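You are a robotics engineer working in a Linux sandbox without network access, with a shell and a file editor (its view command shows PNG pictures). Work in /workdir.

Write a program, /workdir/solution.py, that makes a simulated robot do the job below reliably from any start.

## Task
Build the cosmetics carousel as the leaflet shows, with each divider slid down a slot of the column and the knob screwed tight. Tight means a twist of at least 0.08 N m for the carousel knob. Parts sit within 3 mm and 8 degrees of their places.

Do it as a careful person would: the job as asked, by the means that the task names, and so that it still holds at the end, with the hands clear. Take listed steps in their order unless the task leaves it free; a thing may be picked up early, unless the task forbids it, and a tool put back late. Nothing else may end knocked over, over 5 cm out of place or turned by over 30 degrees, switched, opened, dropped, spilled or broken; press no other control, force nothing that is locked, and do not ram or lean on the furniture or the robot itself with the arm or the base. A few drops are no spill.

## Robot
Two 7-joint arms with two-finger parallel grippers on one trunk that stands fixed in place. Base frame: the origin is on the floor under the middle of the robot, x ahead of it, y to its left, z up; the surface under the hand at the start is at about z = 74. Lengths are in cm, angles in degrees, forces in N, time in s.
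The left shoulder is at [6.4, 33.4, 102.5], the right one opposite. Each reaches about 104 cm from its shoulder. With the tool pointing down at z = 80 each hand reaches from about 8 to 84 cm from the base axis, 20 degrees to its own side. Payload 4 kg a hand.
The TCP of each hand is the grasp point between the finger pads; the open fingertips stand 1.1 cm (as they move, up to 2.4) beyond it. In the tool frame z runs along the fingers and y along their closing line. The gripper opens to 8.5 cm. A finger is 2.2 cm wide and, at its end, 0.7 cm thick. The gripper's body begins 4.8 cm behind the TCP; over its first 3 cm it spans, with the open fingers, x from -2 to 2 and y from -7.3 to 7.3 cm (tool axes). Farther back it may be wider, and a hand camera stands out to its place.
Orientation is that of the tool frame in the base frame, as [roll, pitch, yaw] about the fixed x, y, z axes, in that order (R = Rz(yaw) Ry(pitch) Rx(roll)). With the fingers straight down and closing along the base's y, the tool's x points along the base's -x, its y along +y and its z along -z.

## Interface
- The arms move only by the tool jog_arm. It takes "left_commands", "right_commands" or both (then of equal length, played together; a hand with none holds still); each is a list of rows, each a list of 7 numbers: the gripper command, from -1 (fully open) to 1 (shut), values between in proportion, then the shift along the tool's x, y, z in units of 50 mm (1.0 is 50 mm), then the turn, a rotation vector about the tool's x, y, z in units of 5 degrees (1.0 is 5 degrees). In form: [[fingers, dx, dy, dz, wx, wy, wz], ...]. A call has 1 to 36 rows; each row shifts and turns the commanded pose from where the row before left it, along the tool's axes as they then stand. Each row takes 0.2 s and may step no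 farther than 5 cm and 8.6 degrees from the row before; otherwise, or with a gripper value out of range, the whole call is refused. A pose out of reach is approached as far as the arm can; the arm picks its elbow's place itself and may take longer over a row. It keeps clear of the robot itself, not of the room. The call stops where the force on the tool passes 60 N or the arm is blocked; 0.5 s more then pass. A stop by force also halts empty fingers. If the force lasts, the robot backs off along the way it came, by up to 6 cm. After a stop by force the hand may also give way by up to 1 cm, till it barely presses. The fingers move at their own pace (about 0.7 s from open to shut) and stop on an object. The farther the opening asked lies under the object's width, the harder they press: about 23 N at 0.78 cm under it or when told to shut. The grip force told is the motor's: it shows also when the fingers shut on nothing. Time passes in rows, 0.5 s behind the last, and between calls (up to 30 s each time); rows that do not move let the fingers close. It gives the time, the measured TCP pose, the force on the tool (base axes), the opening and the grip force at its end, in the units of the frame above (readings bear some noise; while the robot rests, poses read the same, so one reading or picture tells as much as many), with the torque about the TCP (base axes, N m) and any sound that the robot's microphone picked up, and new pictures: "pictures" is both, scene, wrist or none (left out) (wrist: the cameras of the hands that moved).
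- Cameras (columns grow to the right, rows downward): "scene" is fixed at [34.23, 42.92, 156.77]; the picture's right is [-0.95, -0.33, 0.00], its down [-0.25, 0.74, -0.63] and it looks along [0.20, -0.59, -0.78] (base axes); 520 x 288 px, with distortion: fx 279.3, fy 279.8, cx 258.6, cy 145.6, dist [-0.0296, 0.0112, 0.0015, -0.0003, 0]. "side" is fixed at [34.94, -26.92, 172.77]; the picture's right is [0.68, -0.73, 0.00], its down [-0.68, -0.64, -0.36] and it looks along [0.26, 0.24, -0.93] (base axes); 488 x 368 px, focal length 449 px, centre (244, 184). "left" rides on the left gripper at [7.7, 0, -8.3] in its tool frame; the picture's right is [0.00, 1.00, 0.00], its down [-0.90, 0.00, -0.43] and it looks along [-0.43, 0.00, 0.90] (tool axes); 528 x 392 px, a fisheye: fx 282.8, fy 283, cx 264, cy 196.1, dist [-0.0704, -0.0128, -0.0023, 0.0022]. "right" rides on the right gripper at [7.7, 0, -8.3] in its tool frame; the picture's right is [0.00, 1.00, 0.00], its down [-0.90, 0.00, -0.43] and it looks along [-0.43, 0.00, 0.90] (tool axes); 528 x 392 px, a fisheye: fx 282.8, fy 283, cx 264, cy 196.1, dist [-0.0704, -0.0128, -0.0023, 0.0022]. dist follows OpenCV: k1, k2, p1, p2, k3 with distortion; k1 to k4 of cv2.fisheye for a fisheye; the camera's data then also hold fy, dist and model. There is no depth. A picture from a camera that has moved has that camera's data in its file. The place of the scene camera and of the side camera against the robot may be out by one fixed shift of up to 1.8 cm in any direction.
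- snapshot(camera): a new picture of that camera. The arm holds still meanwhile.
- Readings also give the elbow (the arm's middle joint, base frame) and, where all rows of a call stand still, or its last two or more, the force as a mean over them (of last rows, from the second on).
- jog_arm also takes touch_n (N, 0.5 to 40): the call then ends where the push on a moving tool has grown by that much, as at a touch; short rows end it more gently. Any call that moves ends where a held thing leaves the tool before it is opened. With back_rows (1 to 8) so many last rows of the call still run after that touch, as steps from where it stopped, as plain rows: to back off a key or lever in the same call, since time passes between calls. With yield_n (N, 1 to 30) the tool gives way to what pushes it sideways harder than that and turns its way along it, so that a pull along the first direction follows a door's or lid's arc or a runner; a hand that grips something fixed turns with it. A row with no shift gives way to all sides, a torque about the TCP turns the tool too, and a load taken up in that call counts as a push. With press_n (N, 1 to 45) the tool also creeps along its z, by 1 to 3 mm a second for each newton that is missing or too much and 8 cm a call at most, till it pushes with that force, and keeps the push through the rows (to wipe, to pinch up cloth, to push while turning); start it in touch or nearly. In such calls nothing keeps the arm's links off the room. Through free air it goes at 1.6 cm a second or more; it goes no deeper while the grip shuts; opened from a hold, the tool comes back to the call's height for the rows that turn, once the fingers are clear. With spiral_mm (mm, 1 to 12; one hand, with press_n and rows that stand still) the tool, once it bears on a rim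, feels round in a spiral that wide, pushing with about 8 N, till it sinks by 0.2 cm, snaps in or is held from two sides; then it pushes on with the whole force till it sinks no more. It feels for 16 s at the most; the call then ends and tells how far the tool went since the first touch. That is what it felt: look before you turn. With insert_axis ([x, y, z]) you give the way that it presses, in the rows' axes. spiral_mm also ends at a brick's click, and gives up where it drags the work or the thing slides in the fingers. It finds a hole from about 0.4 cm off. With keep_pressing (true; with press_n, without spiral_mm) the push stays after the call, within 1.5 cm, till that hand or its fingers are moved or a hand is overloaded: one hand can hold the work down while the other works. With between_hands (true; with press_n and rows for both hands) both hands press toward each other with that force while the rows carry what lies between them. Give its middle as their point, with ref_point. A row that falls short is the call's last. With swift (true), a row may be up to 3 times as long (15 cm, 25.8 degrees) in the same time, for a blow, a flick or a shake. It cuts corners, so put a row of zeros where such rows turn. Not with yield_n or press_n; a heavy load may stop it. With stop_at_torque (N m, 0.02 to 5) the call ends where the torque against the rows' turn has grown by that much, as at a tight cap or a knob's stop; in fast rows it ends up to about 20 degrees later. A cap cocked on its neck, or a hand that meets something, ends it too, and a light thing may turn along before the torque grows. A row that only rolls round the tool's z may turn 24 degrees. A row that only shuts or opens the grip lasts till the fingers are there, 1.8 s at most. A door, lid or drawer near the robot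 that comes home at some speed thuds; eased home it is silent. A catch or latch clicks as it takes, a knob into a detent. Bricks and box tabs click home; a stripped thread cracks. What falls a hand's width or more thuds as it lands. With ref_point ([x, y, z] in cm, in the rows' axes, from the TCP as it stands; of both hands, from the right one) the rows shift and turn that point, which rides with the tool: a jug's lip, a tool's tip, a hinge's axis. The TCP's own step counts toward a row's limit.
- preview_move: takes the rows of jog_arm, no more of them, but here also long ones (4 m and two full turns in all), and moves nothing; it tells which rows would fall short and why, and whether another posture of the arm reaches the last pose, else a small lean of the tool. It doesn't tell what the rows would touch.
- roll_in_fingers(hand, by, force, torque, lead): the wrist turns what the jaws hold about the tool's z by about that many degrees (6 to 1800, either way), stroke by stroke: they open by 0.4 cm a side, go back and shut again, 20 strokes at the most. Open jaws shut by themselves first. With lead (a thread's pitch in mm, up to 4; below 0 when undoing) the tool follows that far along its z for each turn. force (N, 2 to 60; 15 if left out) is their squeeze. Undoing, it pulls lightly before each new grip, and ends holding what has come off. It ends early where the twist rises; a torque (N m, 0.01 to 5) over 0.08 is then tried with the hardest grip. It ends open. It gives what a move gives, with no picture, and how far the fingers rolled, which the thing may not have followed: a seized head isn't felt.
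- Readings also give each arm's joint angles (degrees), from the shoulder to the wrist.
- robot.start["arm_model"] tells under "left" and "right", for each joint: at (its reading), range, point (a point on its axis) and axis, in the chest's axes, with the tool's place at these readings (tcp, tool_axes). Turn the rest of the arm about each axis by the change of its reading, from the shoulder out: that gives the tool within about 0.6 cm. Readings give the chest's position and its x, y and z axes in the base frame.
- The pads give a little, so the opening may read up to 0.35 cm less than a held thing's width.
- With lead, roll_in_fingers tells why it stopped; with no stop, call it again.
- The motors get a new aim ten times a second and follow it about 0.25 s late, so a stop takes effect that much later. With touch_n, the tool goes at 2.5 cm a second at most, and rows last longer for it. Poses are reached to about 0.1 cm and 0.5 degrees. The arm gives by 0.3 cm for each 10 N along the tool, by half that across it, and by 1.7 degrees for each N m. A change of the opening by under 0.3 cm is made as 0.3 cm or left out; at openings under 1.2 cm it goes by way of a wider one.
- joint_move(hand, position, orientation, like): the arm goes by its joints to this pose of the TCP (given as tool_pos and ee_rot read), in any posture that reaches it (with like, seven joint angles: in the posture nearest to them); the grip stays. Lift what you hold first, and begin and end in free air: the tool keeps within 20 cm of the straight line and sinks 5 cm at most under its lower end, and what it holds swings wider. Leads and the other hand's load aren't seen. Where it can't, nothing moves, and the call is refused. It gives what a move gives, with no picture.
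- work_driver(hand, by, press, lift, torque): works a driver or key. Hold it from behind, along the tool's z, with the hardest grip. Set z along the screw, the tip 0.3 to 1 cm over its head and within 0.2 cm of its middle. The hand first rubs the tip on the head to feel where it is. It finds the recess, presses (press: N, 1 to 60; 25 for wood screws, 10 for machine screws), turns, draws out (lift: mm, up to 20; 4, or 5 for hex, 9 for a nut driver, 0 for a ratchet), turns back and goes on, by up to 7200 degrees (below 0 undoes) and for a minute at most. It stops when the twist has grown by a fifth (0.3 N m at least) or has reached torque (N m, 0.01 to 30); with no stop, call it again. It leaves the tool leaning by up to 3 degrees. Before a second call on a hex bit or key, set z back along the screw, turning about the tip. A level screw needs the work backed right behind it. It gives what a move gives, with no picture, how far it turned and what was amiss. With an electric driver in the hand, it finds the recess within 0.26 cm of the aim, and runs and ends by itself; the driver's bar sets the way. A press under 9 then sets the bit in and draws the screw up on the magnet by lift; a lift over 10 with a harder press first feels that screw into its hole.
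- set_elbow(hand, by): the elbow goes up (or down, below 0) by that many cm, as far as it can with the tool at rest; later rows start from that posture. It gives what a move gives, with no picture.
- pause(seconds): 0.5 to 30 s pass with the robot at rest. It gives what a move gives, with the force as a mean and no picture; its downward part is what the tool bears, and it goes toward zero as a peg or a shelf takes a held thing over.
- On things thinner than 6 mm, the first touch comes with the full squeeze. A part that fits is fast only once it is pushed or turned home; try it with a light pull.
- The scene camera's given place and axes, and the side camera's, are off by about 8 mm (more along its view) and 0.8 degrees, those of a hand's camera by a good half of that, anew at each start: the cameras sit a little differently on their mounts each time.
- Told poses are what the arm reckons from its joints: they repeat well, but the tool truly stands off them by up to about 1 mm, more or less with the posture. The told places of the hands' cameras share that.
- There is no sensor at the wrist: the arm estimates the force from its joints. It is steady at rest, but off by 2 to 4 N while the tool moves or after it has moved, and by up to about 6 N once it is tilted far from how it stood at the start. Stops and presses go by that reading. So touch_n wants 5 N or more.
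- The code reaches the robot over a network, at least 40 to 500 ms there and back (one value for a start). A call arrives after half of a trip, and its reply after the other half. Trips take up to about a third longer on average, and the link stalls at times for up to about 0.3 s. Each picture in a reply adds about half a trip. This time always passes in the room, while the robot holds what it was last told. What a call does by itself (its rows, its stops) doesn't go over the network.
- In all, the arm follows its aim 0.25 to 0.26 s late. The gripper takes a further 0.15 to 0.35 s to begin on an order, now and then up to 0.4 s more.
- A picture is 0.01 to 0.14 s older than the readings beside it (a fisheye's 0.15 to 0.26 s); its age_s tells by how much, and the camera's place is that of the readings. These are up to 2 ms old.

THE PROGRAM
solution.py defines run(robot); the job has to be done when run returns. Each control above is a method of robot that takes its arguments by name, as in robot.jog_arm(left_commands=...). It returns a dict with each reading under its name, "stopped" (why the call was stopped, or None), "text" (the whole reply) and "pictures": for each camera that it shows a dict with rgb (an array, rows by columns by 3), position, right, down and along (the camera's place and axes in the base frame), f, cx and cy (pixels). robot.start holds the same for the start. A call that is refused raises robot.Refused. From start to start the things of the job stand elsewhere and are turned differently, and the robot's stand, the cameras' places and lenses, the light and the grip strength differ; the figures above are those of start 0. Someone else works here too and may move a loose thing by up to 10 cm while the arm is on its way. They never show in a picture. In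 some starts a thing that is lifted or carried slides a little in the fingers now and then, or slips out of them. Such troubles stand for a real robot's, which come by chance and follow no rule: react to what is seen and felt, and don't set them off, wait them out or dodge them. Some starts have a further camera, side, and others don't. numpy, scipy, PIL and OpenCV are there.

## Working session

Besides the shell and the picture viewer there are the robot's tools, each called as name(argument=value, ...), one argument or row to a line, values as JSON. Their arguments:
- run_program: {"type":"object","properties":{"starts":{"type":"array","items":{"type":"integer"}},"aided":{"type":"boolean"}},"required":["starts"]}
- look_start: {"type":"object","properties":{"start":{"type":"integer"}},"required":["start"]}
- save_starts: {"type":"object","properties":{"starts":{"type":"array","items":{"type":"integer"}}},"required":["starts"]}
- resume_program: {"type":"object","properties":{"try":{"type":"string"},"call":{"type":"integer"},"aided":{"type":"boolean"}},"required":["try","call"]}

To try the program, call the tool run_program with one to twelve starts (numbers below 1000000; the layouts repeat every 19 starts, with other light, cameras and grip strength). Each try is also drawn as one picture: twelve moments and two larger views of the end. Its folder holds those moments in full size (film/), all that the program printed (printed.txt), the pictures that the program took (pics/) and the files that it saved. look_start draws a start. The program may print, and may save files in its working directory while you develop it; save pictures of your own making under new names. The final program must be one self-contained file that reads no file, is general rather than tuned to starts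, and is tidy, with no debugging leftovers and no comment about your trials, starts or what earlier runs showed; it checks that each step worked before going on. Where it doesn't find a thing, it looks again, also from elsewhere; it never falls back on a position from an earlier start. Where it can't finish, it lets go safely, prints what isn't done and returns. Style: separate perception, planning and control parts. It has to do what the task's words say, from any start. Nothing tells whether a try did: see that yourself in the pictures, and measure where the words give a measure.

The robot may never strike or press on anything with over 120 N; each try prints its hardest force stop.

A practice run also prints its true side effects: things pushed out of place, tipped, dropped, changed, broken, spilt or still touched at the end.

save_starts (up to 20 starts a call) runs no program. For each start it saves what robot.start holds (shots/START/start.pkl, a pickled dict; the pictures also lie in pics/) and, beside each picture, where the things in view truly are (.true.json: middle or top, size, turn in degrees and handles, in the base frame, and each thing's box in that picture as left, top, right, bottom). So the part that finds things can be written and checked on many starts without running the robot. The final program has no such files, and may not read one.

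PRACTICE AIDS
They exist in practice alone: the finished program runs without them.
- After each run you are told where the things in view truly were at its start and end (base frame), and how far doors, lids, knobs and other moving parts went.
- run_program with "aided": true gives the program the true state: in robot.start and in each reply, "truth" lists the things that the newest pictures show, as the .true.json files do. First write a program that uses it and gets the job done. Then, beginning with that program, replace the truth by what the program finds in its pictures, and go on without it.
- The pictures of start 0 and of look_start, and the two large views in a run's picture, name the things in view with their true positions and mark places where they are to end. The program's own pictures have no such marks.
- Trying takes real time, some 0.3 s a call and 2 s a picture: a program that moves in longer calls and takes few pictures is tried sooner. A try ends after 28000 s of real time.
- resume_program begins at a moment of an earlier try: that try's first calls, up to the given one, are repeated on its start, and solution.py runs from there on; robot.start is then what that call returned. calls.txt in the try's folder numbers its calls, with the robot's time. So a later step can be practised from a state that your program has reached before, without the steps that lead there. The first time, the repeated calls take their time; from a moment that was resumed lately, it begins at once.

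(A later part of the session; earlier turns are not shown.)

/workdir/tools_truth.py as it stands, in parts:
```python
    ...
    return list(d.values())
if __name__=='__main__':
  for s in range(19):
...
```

View /workdir/v/a.png

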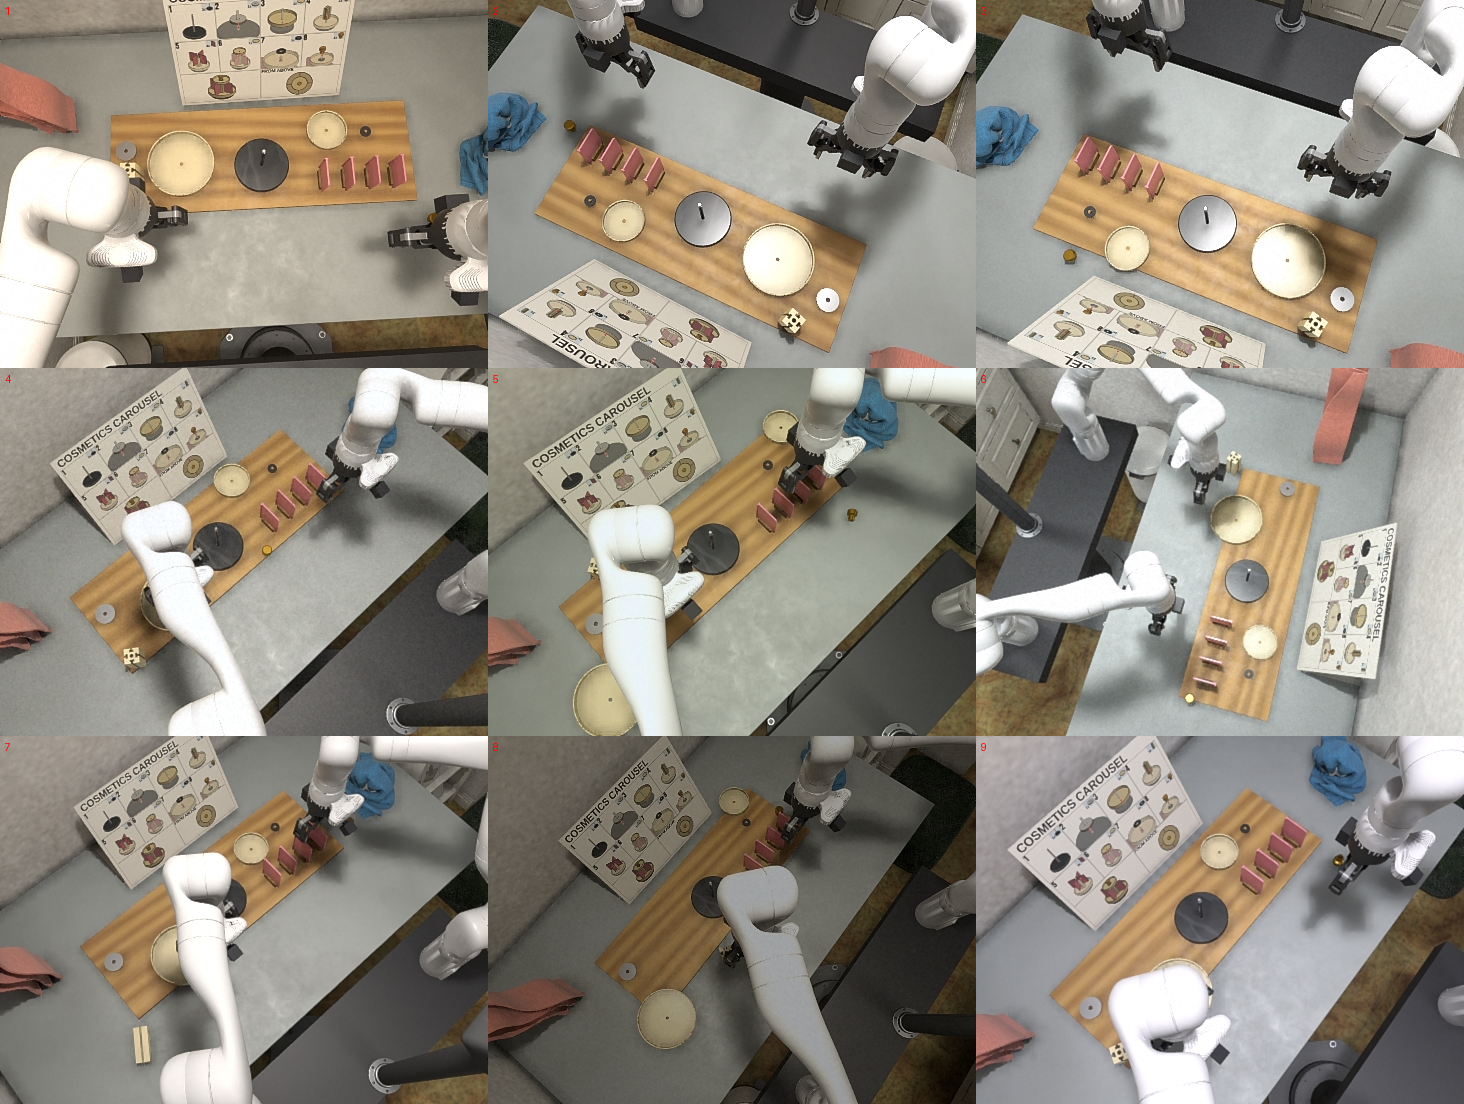

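View /workdir/v/b.png

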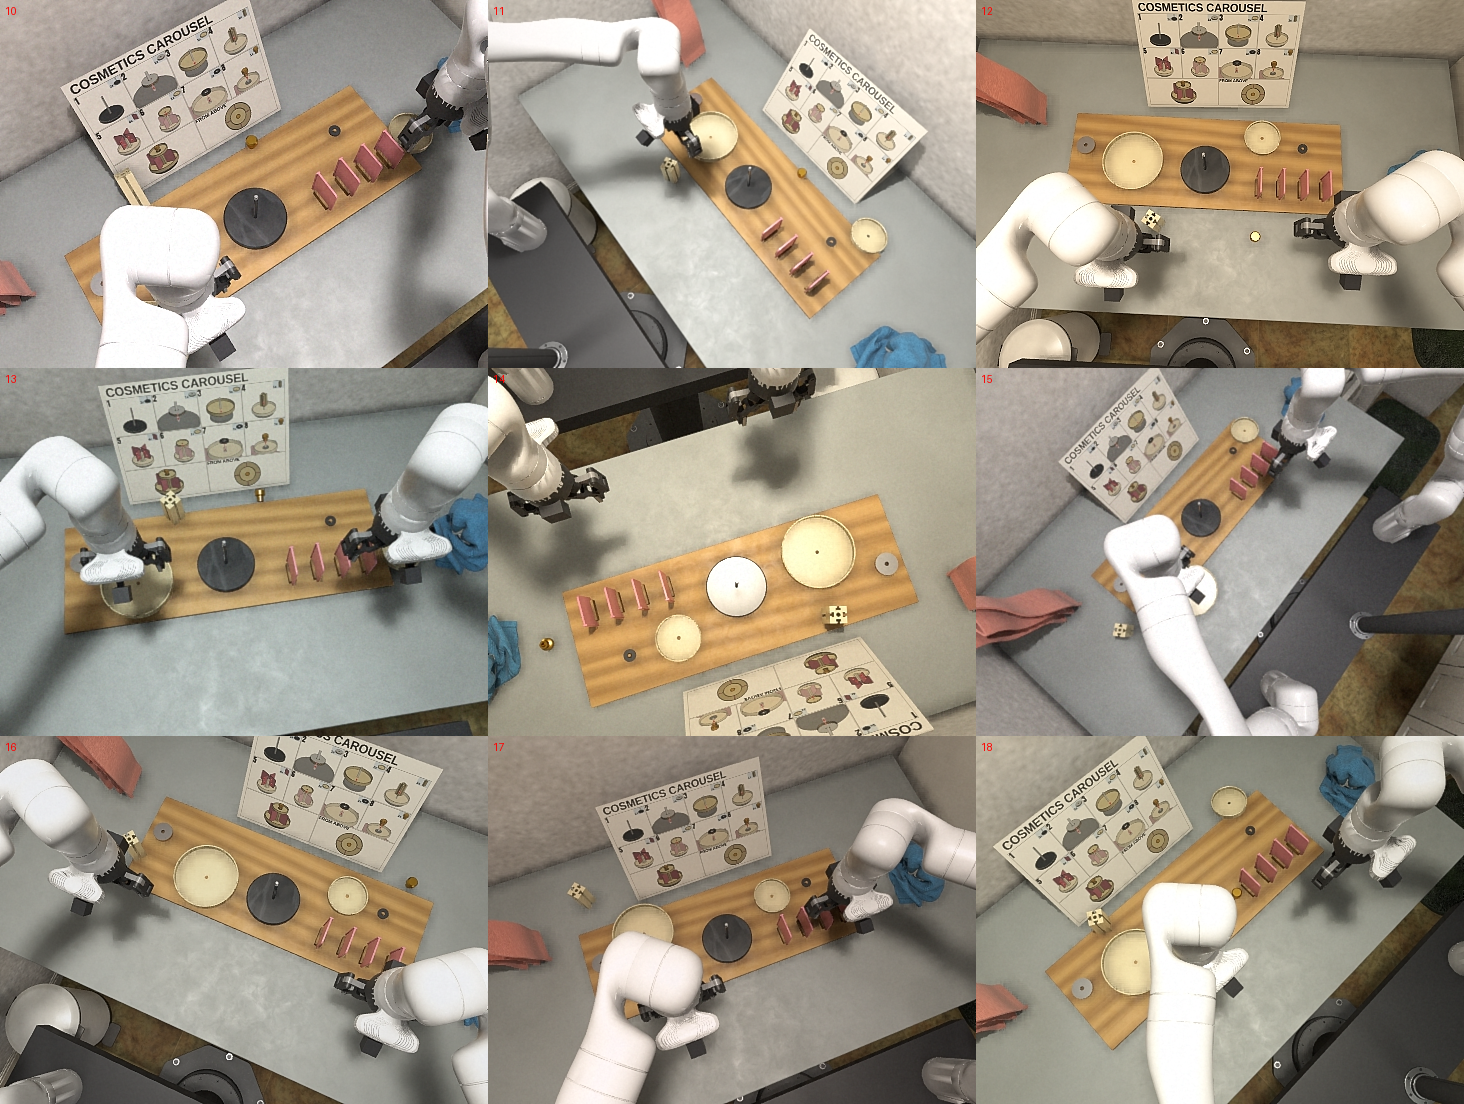

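```bash
cd /workdir; mkdir -p dev; cat > dev/base.py <<'E'
import numpy as np, pickle, time, cv2
from scipy.spatial.transform import Rotation as Rot
def pose(p,R):
    T=np.eye(4);T[:3,:3]=R;T[:3,3]=p;return T
def rd_pose(r,h): return pose(r[h+'_tool_pos'],Rot.from_euler('xyz',r[h+'_ee_rot'],degrees=True).as_matrix())
def down(yaw=0,lean=0):
    return Rot.from_euler('z',yaw,degrees=True).as_matrix()@Rot.from_euler('y',-lean,degrees=True).as_matrix()@np.diag([-1.,1,-1])
class R_:
    def __init__(s,robot):
        s.robot=robot; s.r=robot.start; s.g={'left':-1.,'right':-1.}; s.log=[]
    def T(s,h): return rd_pose(s.r,h)
    def rows(s,h,Ts,step=3.5,ang=8.0,T0=None):
        T=s.T(h) if T0 is None else T0; rows=[]
        for Tn in Ts:
            rv=Rot.from_matrix(T[:3,:3].T@Tn[:3,:3]).as_rotvec(degrees=True); d=Tn[:3,3]-T[:3,3]
            n=max(1,int(np.ceil(max(np.linalg.norm(d)/step,np.linalg.norm(rv)/ang))))
            R=T[:3,:3]
            for i in range(n):
                rows.append([s.g[h],*(R.T@d/n/5),*(rv/n/5)]); R=R@Rot.from_rotvec(rv/n,degrees=True).as_matrix()
            T=Tn
        return [[float(x) for x in r] for r in rows]
    def jog(s,h,rows,**k):
        for i in range(0,len(rows),36):
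            s.r=s.robot.jog_arm(**{h+'_commands':rows[i:i+36]},**k)
            if s.r['stopped']: print('STOP',s.r['stopped']);break
        return s.r
    def move(s,h,*Ts,step=3.5,ang=8.0,**k):
        s.jog(h,s.rows(h,Ts,step,ang),**k); T=s.T(h)
        print('%.1f'%s.r['t'],h,'to',Ts[-1][:3,3].round(2),'err',(T[:3,3]-Ts[-1][:3,3]).round(2),Rot.from_matrix(T[:3,:3]@Ts[-1][:3,:3].T).as_rotvec(degrees=True).round(1),'F',s.r[h+'_force'],'w',s.r[h+'_grip_width'],s.r[h+'_joint angles'])
        return s.r
    def grip(s,h,w):
        s.g[h]=float(np.clip(1-2*w/8.5,-1,1)); s.jog(h,[[s.g[h],0,0,0,0,0,0]]); print('grip',w,s.r[h+'_grip_width'],s.r[h+'_grip_force'])
    def snap(s,h,tag=''):
        r=s.robot.snapshot(camera=h); r=dict(r); r['tag']=tag; r['cam']=h; s.log.append(r); return r
    def save(s): pickle.dump(s.log,open('log.pkl','wb'))
def things(r,name): return [t for t in r['truth'] if name in t['name']]
def aim(p,dist,yaw,lean,off=8):
    R=down(yaw,lean); a=np.radians(25.5+off)
    d=np.array([-np.sin(a),0,np.cos(a)])
    return pose(np.array(p)-R@(np.array([7.7,0,-8.3])+d*dist),R)
E
cat > dev/e1.py <<'E'
def run(robot):
    b=R_(robot); t0=time.time()
    print(type(robot.start['truth']), str(robot.start['truth'])[:300])
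    c=lambda n,i=0: np.array(things(robot.start,n)[i]['centre'])
    col=c('column'); foot=c('foot'); be=c('bearing'); dish=c('large'); kn=c('knob'); wa=c('washer'); sd=c('small')
    def view(h,p,dist,yaw,lean,tag,off=0,z=100):
        T=aim(p,dist,yaw,lean,off); A=b.T(h).copy(); A[2,3]=max(A[2,3],z); B=T.copy(); B[2,3]=max(B[2,3],z)
        b.move(h,A,B,T); r=b.snap(h,tag); print(time.time()-t0)
    view('left',col+[0,0,4.5],16,0,25,'coltop',off=0)
    print(b.log[-1]['text']); print(b.log[-1].keys())
    view('left',col+[0,0,4.5],17,0,-20,'coltop2',off=0)
    view('left',col+[0,0,2],16,-20,25,'colside',off=-5)
    view('left',be,17,0,0,'bearing',off=0,z=100)
    view('left',dish,20,-20,20,'dish',off=0)
    view('left',foot+[0,0,6],16,-20,20,'rod',off=0)
    view('left',foot+[0,0,0],24,-20,35,'rod2',off=0)
    b.move('left',pose([45,35,105],down()))
    view('right',kn,15,0,0,'knob')
    view('right',kn,15,0,30,'knob2',off=5)
    view('right',wa,19,0,15,'washer')
    view('right',sd,20,0,15,'sdish')
    d=np.array([t['centre'] for t in things(robot.start,'divider')]); d=d[np.argsort(d[:,1])]
    view('right',d[0]+[0,0,4],15,0,-20,'div')
    view('right',d[0]+[0,0,2],17,70,20,'div2')
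    view('right',d[0]+[0,0,2],17,0,20,'div3')
    b.save()
E
cat dev/base.py dev/e1.py > solution.py; pip list 2>/dev/null | head -40
```

```text
(no output)
```

run_program(
  starts=[1],
  aided=true,
)

```text
start 1: the program ran to its end; ended at 58 s after 29 calls; force stops 0; side effects: none; picture: runs/002_start1/film.png
truly, at the start (base frame, cm): thrust bearing middle [69.5, 39.5, 75.9], turned 90.0 degrees; large carousel dish middle [65.5, 25.5, 76.0], turned 90.0 degrees; slotted column middle [62.5, 37.0, 79.4], turned -2.0 degrees; pink divider middle [59.6, -10.0, 79.3], turned 180.0 degrees; pink divider middle [59.6, -16.0, 79.3], turned 180.0 degrees; pink divider middle [59.6, -22.0, 79.3], turned 180.0 degrees; pink divider middle [59.6, -28.0, 79.3], turned 180.0 degrees; small carousel dish middle [72.5, -12.5, 75.6], turned 90.0 degrees; carousel washer middle [71.5, -22.5, 75.9], turned 90.0 degrees; carousel knob middle [48.0, -36.9, 75.5], turned 111.0 degrees; carousel foot middle [64.0, 5.0, 81.9], turned 90.0 degrees; carousel parts board middle [66.5, 5.0, 75.3], turned -90.0 degrees
truly, at the end (base frame, cm): thrust bearing middle [69.5, 39.5, 75.9], turned 90.0 degrees; large carousel dish middle [65.5, 25.5, 76.0], turned 90.0 degrees; slotted column middle [62.5, 37.0, 79.4], turned -2.0 degrees; pink divider middle [59.6, -10.0, 79.3], turned 180.0 degrees; pink divider middle [59.6, -16.0, 79.3], turned 180.0 degrees; pink divider middle [59.6, -22.0, 79.3], turned 180.0 degrees; pink divider middle [59.6, -28.0, 79.3], turned 180.0 degrees; small carousel dish middle [72.5, -12.5, 75.6], turned 90.0 degrees; carousel washer middle [71.5, -22.5, 75.9], turned 90.0 degrees; carousel knob middle [48.0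, -36.9, 75.5], turned 111.0 degrees; blue t-shirt middle [63.3, -55.6, 77.2], its own corners (two of the hem, then the upper outer ends) [[55.4, -56.0, 74.1], [62.6, -55.2, 74.1], [68.2, -65.4, 74.1], [57.8, -47.9, 74.1]], the middle of its top edge [71.7, -57.9, 74.5], 21% lying open; carousel foot middle [64.0, 5.0, 81.9], turned 90.0 degrees; carousel parts board middle [66.5, 5.0, 75.3], turned -90.0 degrees
0.02 -0.03] [-0.2 -0.1 -0.2] F [-0.6, -1.1, 3.7] w 8.51 [-26.0, 30.8, -28.9, 106.4, 32.4, 23.6, 156.7]
12.863946676254272
taken
dict_keys(['stopped', 'text', 'taken', 'truth', 'pictures', 'tag', 'cam'])
5.7 left to [65.27 37.   90.39] err [-0.61 -0.06  9.62] [ 0.3 -5.   0.1] F [2.0, -0.1, 1.9] w 8.51 [-9.4, 61.3, -40.2, 21.1, 34.4, 116.9, 175.2]
28.725285053253174
9.1 left to [61.63 37.32 88.35] err [-0.06 -0.1  -0.02] [-0.1  0.1  0.1] F [0.3, -0.1, 2.1] w 8.51 [-50.4, 51.8, -68.1, 101.8, 62.9, 41.9, 158.5]
50.92049431800842
12.7 left to [69.88 39.5  82.94] err [0.11 0.14 0.03] [ 0.1 -0.  -0.1] F [0.6, -0.9, 1.6] w 8.51 [-24.7, 67.4, -56.8, 53.9, 51.9, 79.5, 161.4]
79.77242469787598
17.4 left to [61.56 26.93 84.85] err [0.02 0.07 0.01] [-0.1  0.2  0.1] F [0.6, -2.3, 2.4] w 8.51 [-31.9, 51.2, -59.6, 100.2, 63.6, 42.7, 145.3]
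111.81787323951721
21.0 left to [62.74  5.46 93.95] err [-0.11 -0.04  0.05] [ 0.1 -0.3 -0.3] F [0.5, -0.9, 3.9] w 8.51 [-2.9, 48.9, -60.2, 79.7, 57.1, 60.3, 135.8]
140.26518392562866
23.5 left to [54.77  8.36 91.34] err [-0.06 -0.04 -0.03] [-0.1  0.3  0.2] F [1.6, -0.1, 3.0] w 8.51 [-5.8, 34.2, -51.1, 115.0, 86.0, 32.4, 94.3]
158.9707567691803
26.3 left to [ 45.  35. 105.] err [-0.09 -0.09  0.  ] [-0.5 -0.5  0.2] F [2.8, -2.2, 3.1] w 8.51 [-54.6, 34.6, -86.1, 91.5, 34.4, 85.9, 146.9]
29.8 right to [ 49.24 -36.9   80.74] err [-0.01  0.11 -0.03] [ 0.1 -0.  -0.1] F [0.2, -0.3, 0.1] w 8.51 [-32.6, 43.8, -42.3, 106.3, 40.2, 46.0, 148.9]
202.97623801231384
35.4 right to [ 45.76 -36.9   79.55] err [ 0.1  -0.07  0.03] [0.1 0.  0.1] F [0.8, 1.3, 1.6] w 8.51 [9.3, 34.6, 25.9, 144.4, 36.6, -32.7, 151.5]
229.3126826286316
42.1 right to [ 68.75 -22.5   84.32] err [-0.1  -0.02 -0.01] [ 0.   0.  -0.3] F [1.3, 0.8, 0.0] w 8.51 [-13.7, 55.7, -49.8, 78.3, 55.8, 55.3, 132.4]
264.46464920043945
45.5 right to [ 69.1  -12.5   84.78] err [ 0.01  0.07 -0.02] [-0.2 -0.2  0.1] F [0.4, 0.9, 1.6] w 8.51 [-1.3, 58.0, -48.5, 70.3, 55.7, 59.9, 127.1]
282.4776802062988
50.5 right to [ 62.56 -28.    87.8 ] err [ 0.04 -0.03 -0.07] [-0.2  0.1  0.4] F [-0.1, -0.8, -2.0] w 8.51 [3.4, 60.6, -2.7, 41.1, 0.9, 98.3, 175.1]
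305.39633655548096
54.5 right to [ 58.9  -29.93  88.05] err [ 1.13  0.68 11.93] [ -8.3  12.2 -23.9] F [1.6, 1.0, -0.2] w 8.51 [-26.3, 77.2, -122.1, 68.4, 82.5, 117.4, 175.5]
322.1178286075592
57.8 right to [ 57.55 -28.    88.05] err [-0.03  0.   -0.04] [-0.3 -0.2 -0.3] F [1.0, 1.4, 1.1] w 8.51 [-36.0, 75.1, -99.8, 107.2, 92.2, 89.0, 107.2]
339.8177173137665
```

```bash
cd /workdir; ls runs runs/002_start1 runs/002_start1/*/; head -30 runs/002_start1/calls.txt; head -c 1200 runs/002_start1/printed.txt; cat > dev/mont.py <<'E'
import sys,pickle,numpy as np,cv2
def mont(ims,cols,out,scale=1.0):
    h=max(i.shape[0] for i in ims); w=max(i.shape[1] for i in ims); rows=(len(ims)+cols-1)//cols
    M=np.zeros((rows*h,cols*w,3),np.uint8)
    for k,i in enumerate(ims): M[k//cols*h:k//cols*h+i.shape[0],k%cols*w:k%cols*w+i.shape[1]]=i
    if scale!=1: M=cv2.resize(M,None,fx=scale,fy=scale,interpolation=cv2.INTER_AREA if scale<1 else cv2.INTER_CUBIC)
    cv2.imwrite(out,M[...,::-1])
def label(im,t):
    im=np.ascontiguousarray(im).copy(); cv2.putText(im,t,(4,14),0,0.5,(255,0,0),1); return im
if __name__=='__main__':
    L=pickle.load(open(sys.argv[1],'rb')); idx=eval(sys.argv[2]) if len(sys.argv)>2 else range(len(L))
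    mont([label(L[i]['pictures'][L[i]['cam']]['rgb'],f"{i} {L[i]['tag']}") for i in idx],int(sys.argv[3]) if len(sys.argv)>3 else 3,'v/a.png',float(sys.argv[4]) if len(sys.argv)>4 else 1)
E
python3 dev/mont.py runs/002_start1/log.pkl "range(14)" 4 0.9
```

```text
runs:
002_start1

runs/002_start1:
calls.txt
film
film.png
log.pkl
pics
printed.txt
solution.py

runs/002_start1/film/:
00_0s.png
01_6s.png
02_13s.png
03_13s.png
04_21s.png
05_26s.png
06_35s.png
07_42s.png
08_51s.png
09_51s.png
10_58s.png
11_58s.png

runs/002_start1/pics/:
000_left.json
000_left.png
000_right.json
000_right.png
000_scene.json
000_scene.png
000_side.json
000_side.png
002_left.json
002_left.png
005_left.json
005_left.png
007_left.json
007_left.png
010_left.json
010_left.png
012_left.json
012_left.png
015_left.json
015_left.png
017_left.json
017_left.png
021_right.json
021_right.png
024_right.json
024_right.png
027_right.json
027_right.png
029_right.json
029_right.png
032_right.json
032_right.png
034_right.json
034_right.png
037_right.json
037_right.png
1 2.6 s jog_arm
2 2.7 s snapshot
3 5.7 s jog_arm
4 5.8 s snapshot
5 9.1 s jog_arm
6 9.2 s snapshot
7 12.7 s jog_arm
8 12.9 s snapshot
9 17.4 s jog_arm
10 17.5 s snapshot
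11 21.0 s jog_arm
12 21.2 s snapshot
13 23.5 s jog_arm
14 23.6 s snapshot
15 26.3 s jog_arm
16 29.8 s jog_arm
17 29.9 s snapshot
18 35.4 s jog_arm
19 35.6 s snapshot
20 42.1 s jog_arm
21 42.2 s snapshot
22 45.5 s jog_arm
23 45.7 s snapshot
24 50.5 s jog_arm
25 50.6 s snapshot
26 54.5 s jog_arm
27 54.6 s snapshot
28 57.8 s jog_arm
29 57.9 s snapshot
<class 'list'> [{'name': 'thrust bearing', 'centre': [69.5, 39.5, 75.9], 'size': [5.0, 5.0, 0.9], 'yaw': 90.0, 'tilt': 0, 'foot_top_z': [75.5, 76.4]}, {'name': 'large carousel dish', 'centre': [65.5, 25.5, 76.0], 'size': [16.8, 16.8, 2.2], 'yaw': 90.0, 'tilt': 0, 'foot_top_z': [74.9, 77.1]}, {'name': 'slotted colu
2.6 left to [60.64 37.   89.81] err [ 0.04  0.02 -0.03] [-0.2 -0.1 -0.2] F [-0.6, -1.1, 3.7] w 8.51 [-26.0, 30.8, -28.9, 106.4, 32.4, 23.6, 156.7]
12.863946676254272
taken
dict_keys(['stopped', 'text', 'taken', 'truth', 'pictures', 'tag', 'cam'])
5.7 left to [65.27 37.   90.39] err [-0.61 -0.06  9.62] [ 0.3 -5.   0.1] F [2.0, -0.1, 1.9] w 8.51 [-9.4, 61.3, -40.2, 21.1, 34.4, 116.9, 175.2]
28.725285053253174
9.1 left to [61.63 37.32 88.35] err [-0.06 -0.1  -0.02] [-0.1  0.1  0.1] F [0.3, -0.1, 2.1] w 8.51 [-50.4, 51.8, -68.1, 101.8, 62.9, 41.9, 158.5]
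50.92049431800842
12.7 left to [69.88 39.5  82.94] err [0.11 0.14 0.03] [ 0.1 -0.  -0.1] F [0.6, -0.9, 1.6] w 8.51 [-24.7, 67.4, -56.8, 53.9, 51.9, 79.5, 161.4]
79.77242469787598
17.4 left to [61.56 26.93 84.85] err [0.02 0.07 0.01] [-0.1  0.2  0.1] F [0.6, -2.3, 2.4] w 8.51 [-31.9, 51.2, -59.6, 100.2, 63.6, 42.7, 145.3]
111.
```

View /workdir/v/a.png

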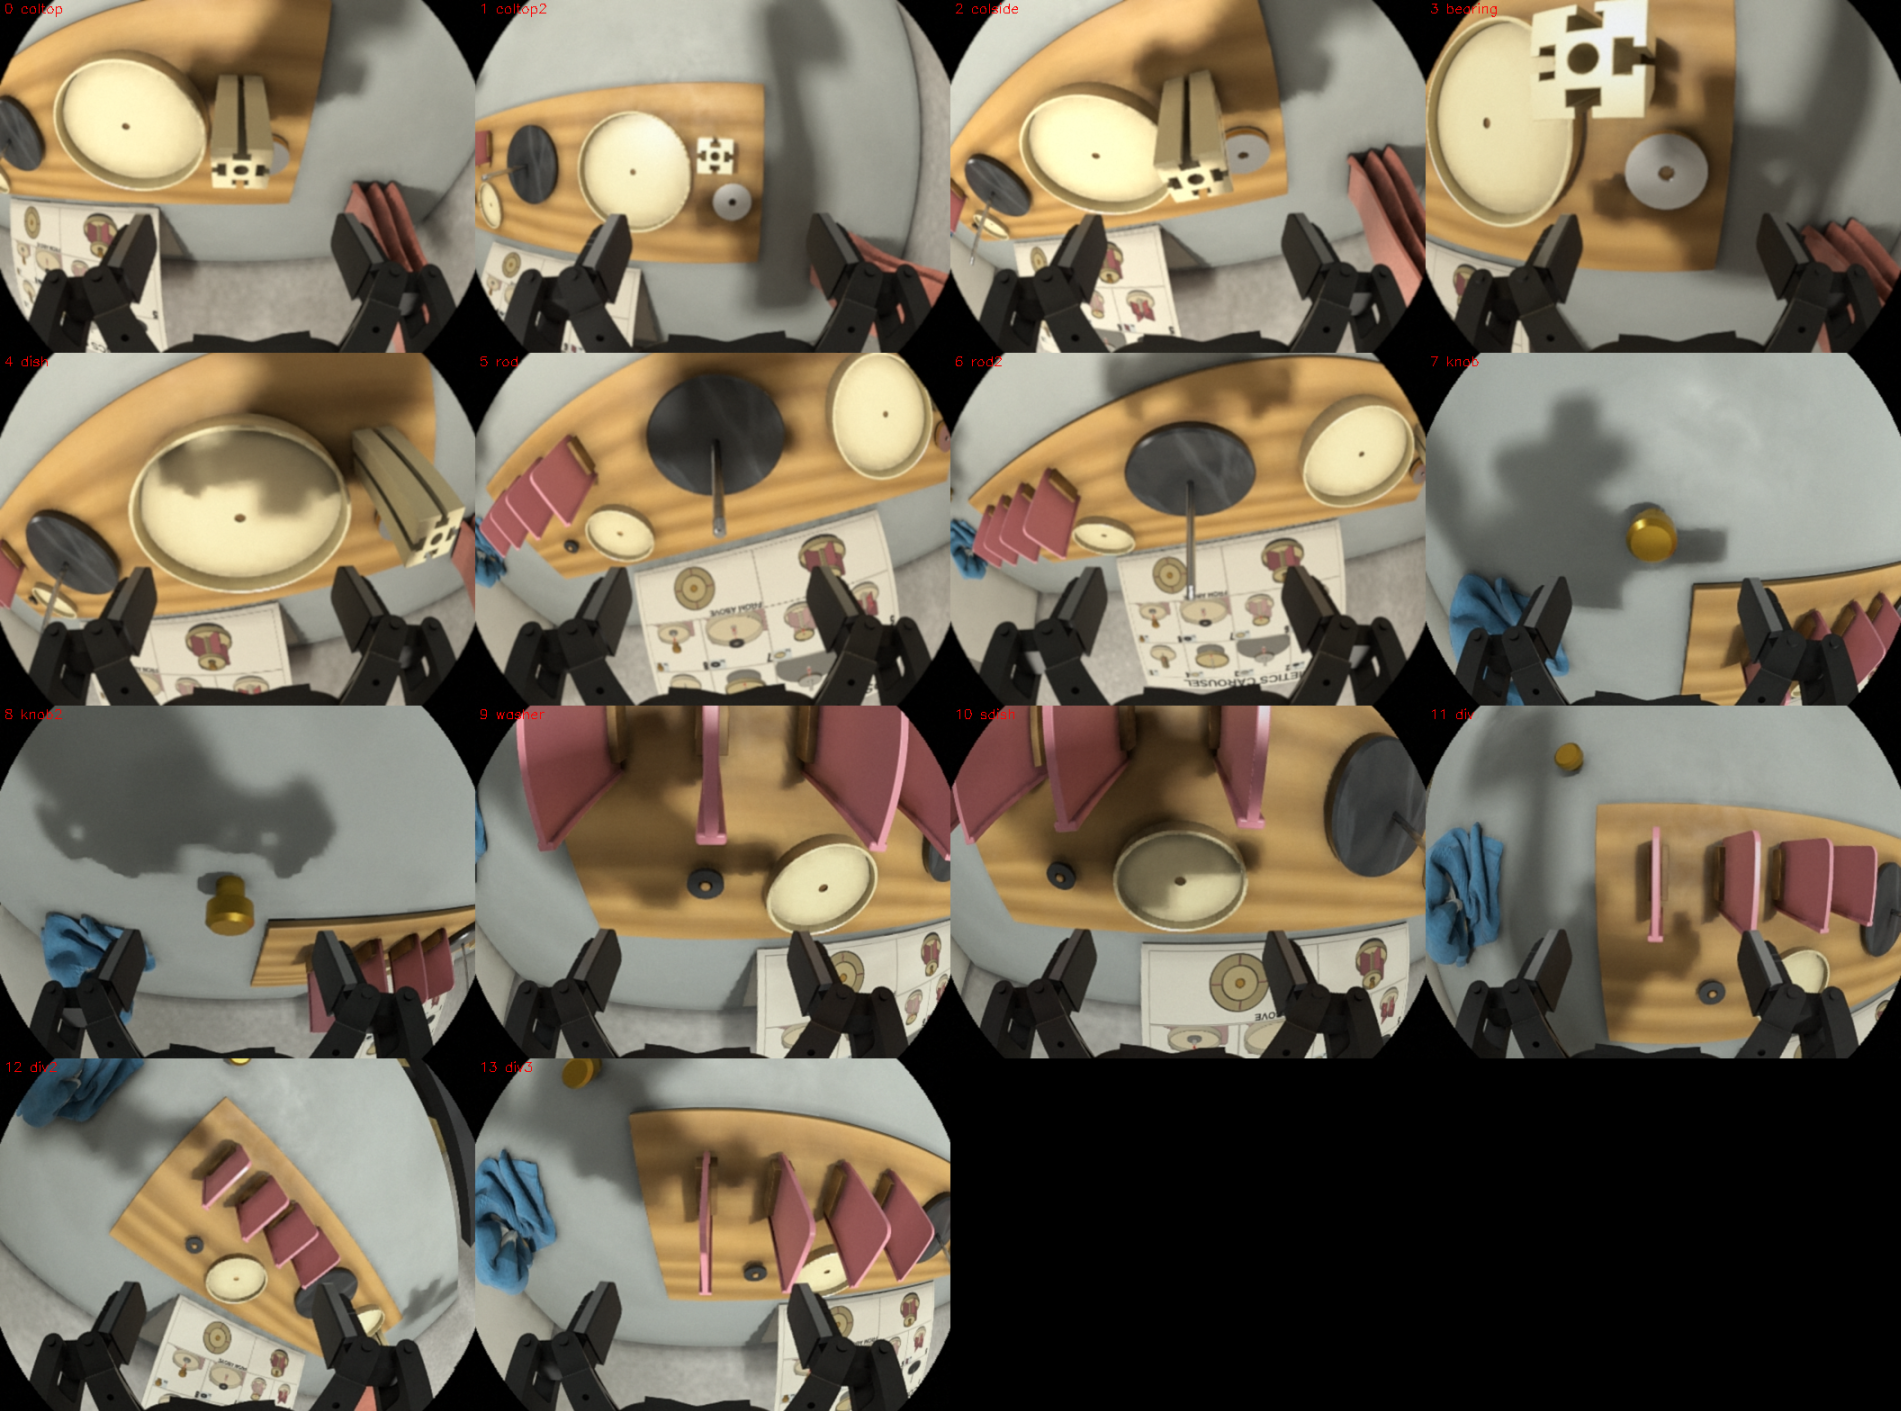

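```bash
cd /workdir; cat > dev/crop.py <<'E'
import sys,pickle,numpy as np,cv2
sys.path.insert(0,'dev')
from mont import *
def crop(im,cx,cy,r,size=480):
    s=size/(2*r); M=np.array([[s,0,size/2-s*cx],[0,s,size/2-s*cy]]); return cv2.warpAffine(im,M,(size,size),flags=cv2.INTER_CUBIC)
if __name__=='__main__':
    L=pickle.load(open(sys.argv[1],'rb')); spec=eval(sys.argv[2])
    mont([label(crop(L[i]['pictures'][L[i]['cam']]['rgb'],x,y,r),f'{i} {x},{y} r{r}') for i,x,y,r in spec],int(sys.argv[3]) if len(sys.argv)>3 else 3,'v/a.png')
E
python3 dev/crop.py runs/002_start1/log.pkl "[(3,185,70,80),(0,268,185,45),(8,255,220,45),(9,262,140,35),(5,270,180,35),(3,268,190,55)]"
```

```text
(no output)
```

View /workdir/v/a.png

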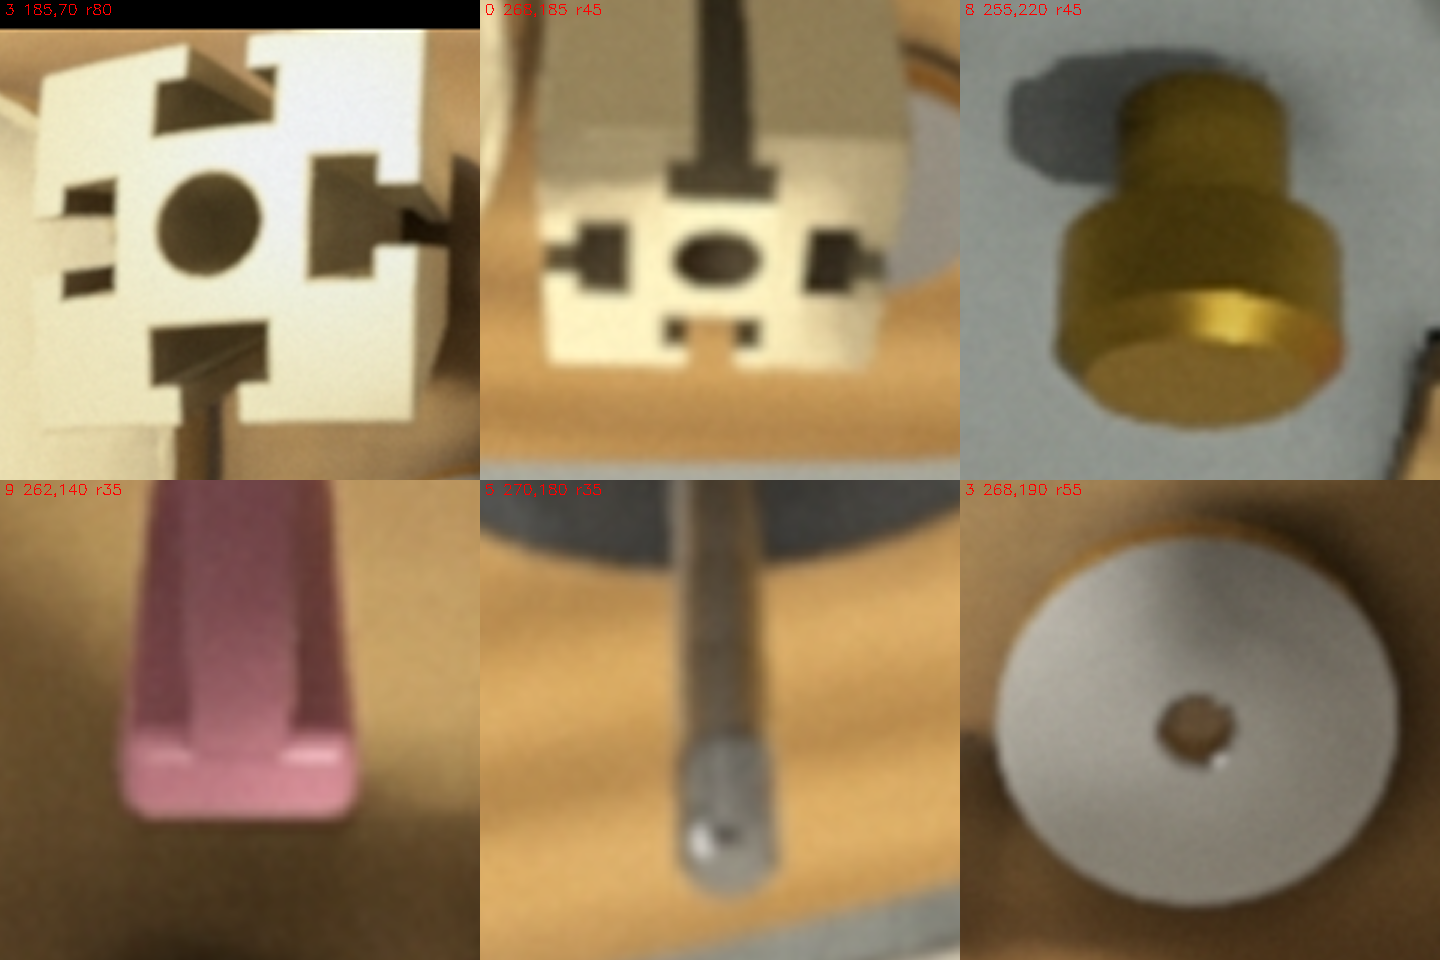

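```bash
cd /workdir; cat > dev/e2.py <<'E'
def run(robot):
    b=R_(robot); t0=time.time(); st=robot.start
    tr=st['truth']
    def c(n):
        t=things(st,n); return np.array(t[0]['centre']) if t else None
    col=c('column'); foot=c('foot'); kn=c('knob'); sd=c('small')
    colt=things(st,'column')[0]['tilt'] if col is not None else 0
    def snap(h,tag):
        r=b.snap(h,tag); r['state']={k:v for k,v in b.r.items() if k not in('pictures',)}; print('real',round(time.time()-t0),'t',b.r['t'])
    def roll(h,deg):
        n=int(np.ceil(abs(deg)/24)); b.jog(h,[[b.g[h],0,0,0,0,0,deg/n/5]]*n); print('roll',b.r['t'],b.r[h+'_joint angles'],b.r[h+'_tool_pos'])
    def view(h,p,dist,yaw,lean,tag,off=0,z=97):
        T=aim(p,dist,yaw,lean,off); A=b.T(h).copy(); A[2,3]=max(A[2,3],z); B=T.copy(); B[2,3]=max(B[2,3],z)
        b.move(h,A,B,T,step=4.9,ang=8.5); snap(h,tag)
    def rolls(h,p):
        b.move(h,pose(p,down()),step=4.9,ang=8.5); snap(h,'roll0')
        sg=-np.sign(b.r[h+'_joint angles'][6])
        j0=b.r[h+'_joint angles'][6]
        roll(h,20); s=np.sign(b.r[h+'_joint angles'][6]-j0); sg=sg*s
        for i in range(3):
            roll(h,sg*(90-(20*sg if i==0 else 0))); snap(h,'roll%d'%(i+1))
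        roll(h,-sg*90)
    if colt==90:   # lying column
        rolls('left',[57,14,90])
        view('left',col,15,180+22,-45,'col a',z=90)
        view('left',col,15,180+22,0,'col b',z=88)
        view('left',col,15,180+100,0,'col c',z=88)
        t=time.time(); r=robot.preview_move(left_commands=[[-1,0,0,-3,0,0,0],[-1,0,0,0,0,0,30],[-1,0,0,0,0,0,30],[-1,12,0,0,0,0,0]]); print('preview',time.time()-t,r)
        r=robot.joint_move(hand='left',position=[50,-5,95],orientation=[180,0,0]); b.r=r; print(r['text'])
        snap('side','s'); snap('scene','s')
    elif colt>20:  # leaning column
        rolls('left',[57,12,94])
        view('left',col,17,180,-45,'col a',z=95)
        view('left',col,17,180-45,-30,'col b',z=90)
        snap('side','s'); snap('scene','s')
        b.grip('left',2.8); snap('left','g2.8'); b.grip('left',0); snap('left','g0')
    elif things(st,'knob') and things(st,'knob')[0]['tilt']>170 or foot[0]>68:
        rolls('right',[62,-22,92])
        view('right',[68.5,-45,76],13,180,-25,'knob a',z=92)
        view('right',[68.5,-45,76],13,180,-55,'knob b',z=80)
        b.move('right',pose([55,-30,97],down(180)),step=4.9)
        b.move('right',pose([foot[0],foot[1],95],down(180+27,-25)),pose([foot[0],foot[1],87.5],down(180+27,-25)),step=4.9); snap('right','rod')
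        b.grip('right',0); snap('right','rodheld')
        b.move('right',pose([foot[0],foot[1],88.3],down(180+27,-25)),step=0.4); b.r=robot.pause(seconds=0.5); print(b.r['text'])
        b.move('right',pose([foot[0]-10,foot[1],88.3],down(180+27,-25)),step=1.5); snap('right','moved')
        b.move('right',pose([foot[0]-10,foot[1],86.0],down(180+27,-25)),step=0.4,touch_n=8); print(b.r['text'])
        b.grip('right',8.5)
        b.move('right',pose([foot[0]-14,foot[1],97],down(180+27,-25)))
    else:
        rolls('right',[57,-14,92])
        view('right',kn,14,180,-35,'knob a',z=92)
        view('right',kn,14,180+50,-35,'knob b',z=84)
        view('right',sd,20,180,-20,'sd',z=92)
        snap('side','s'); snap('scene','s')
    b.save()
E
cat dev/base.py dev/e2.py > solution.py
```

```text
(no output)
```

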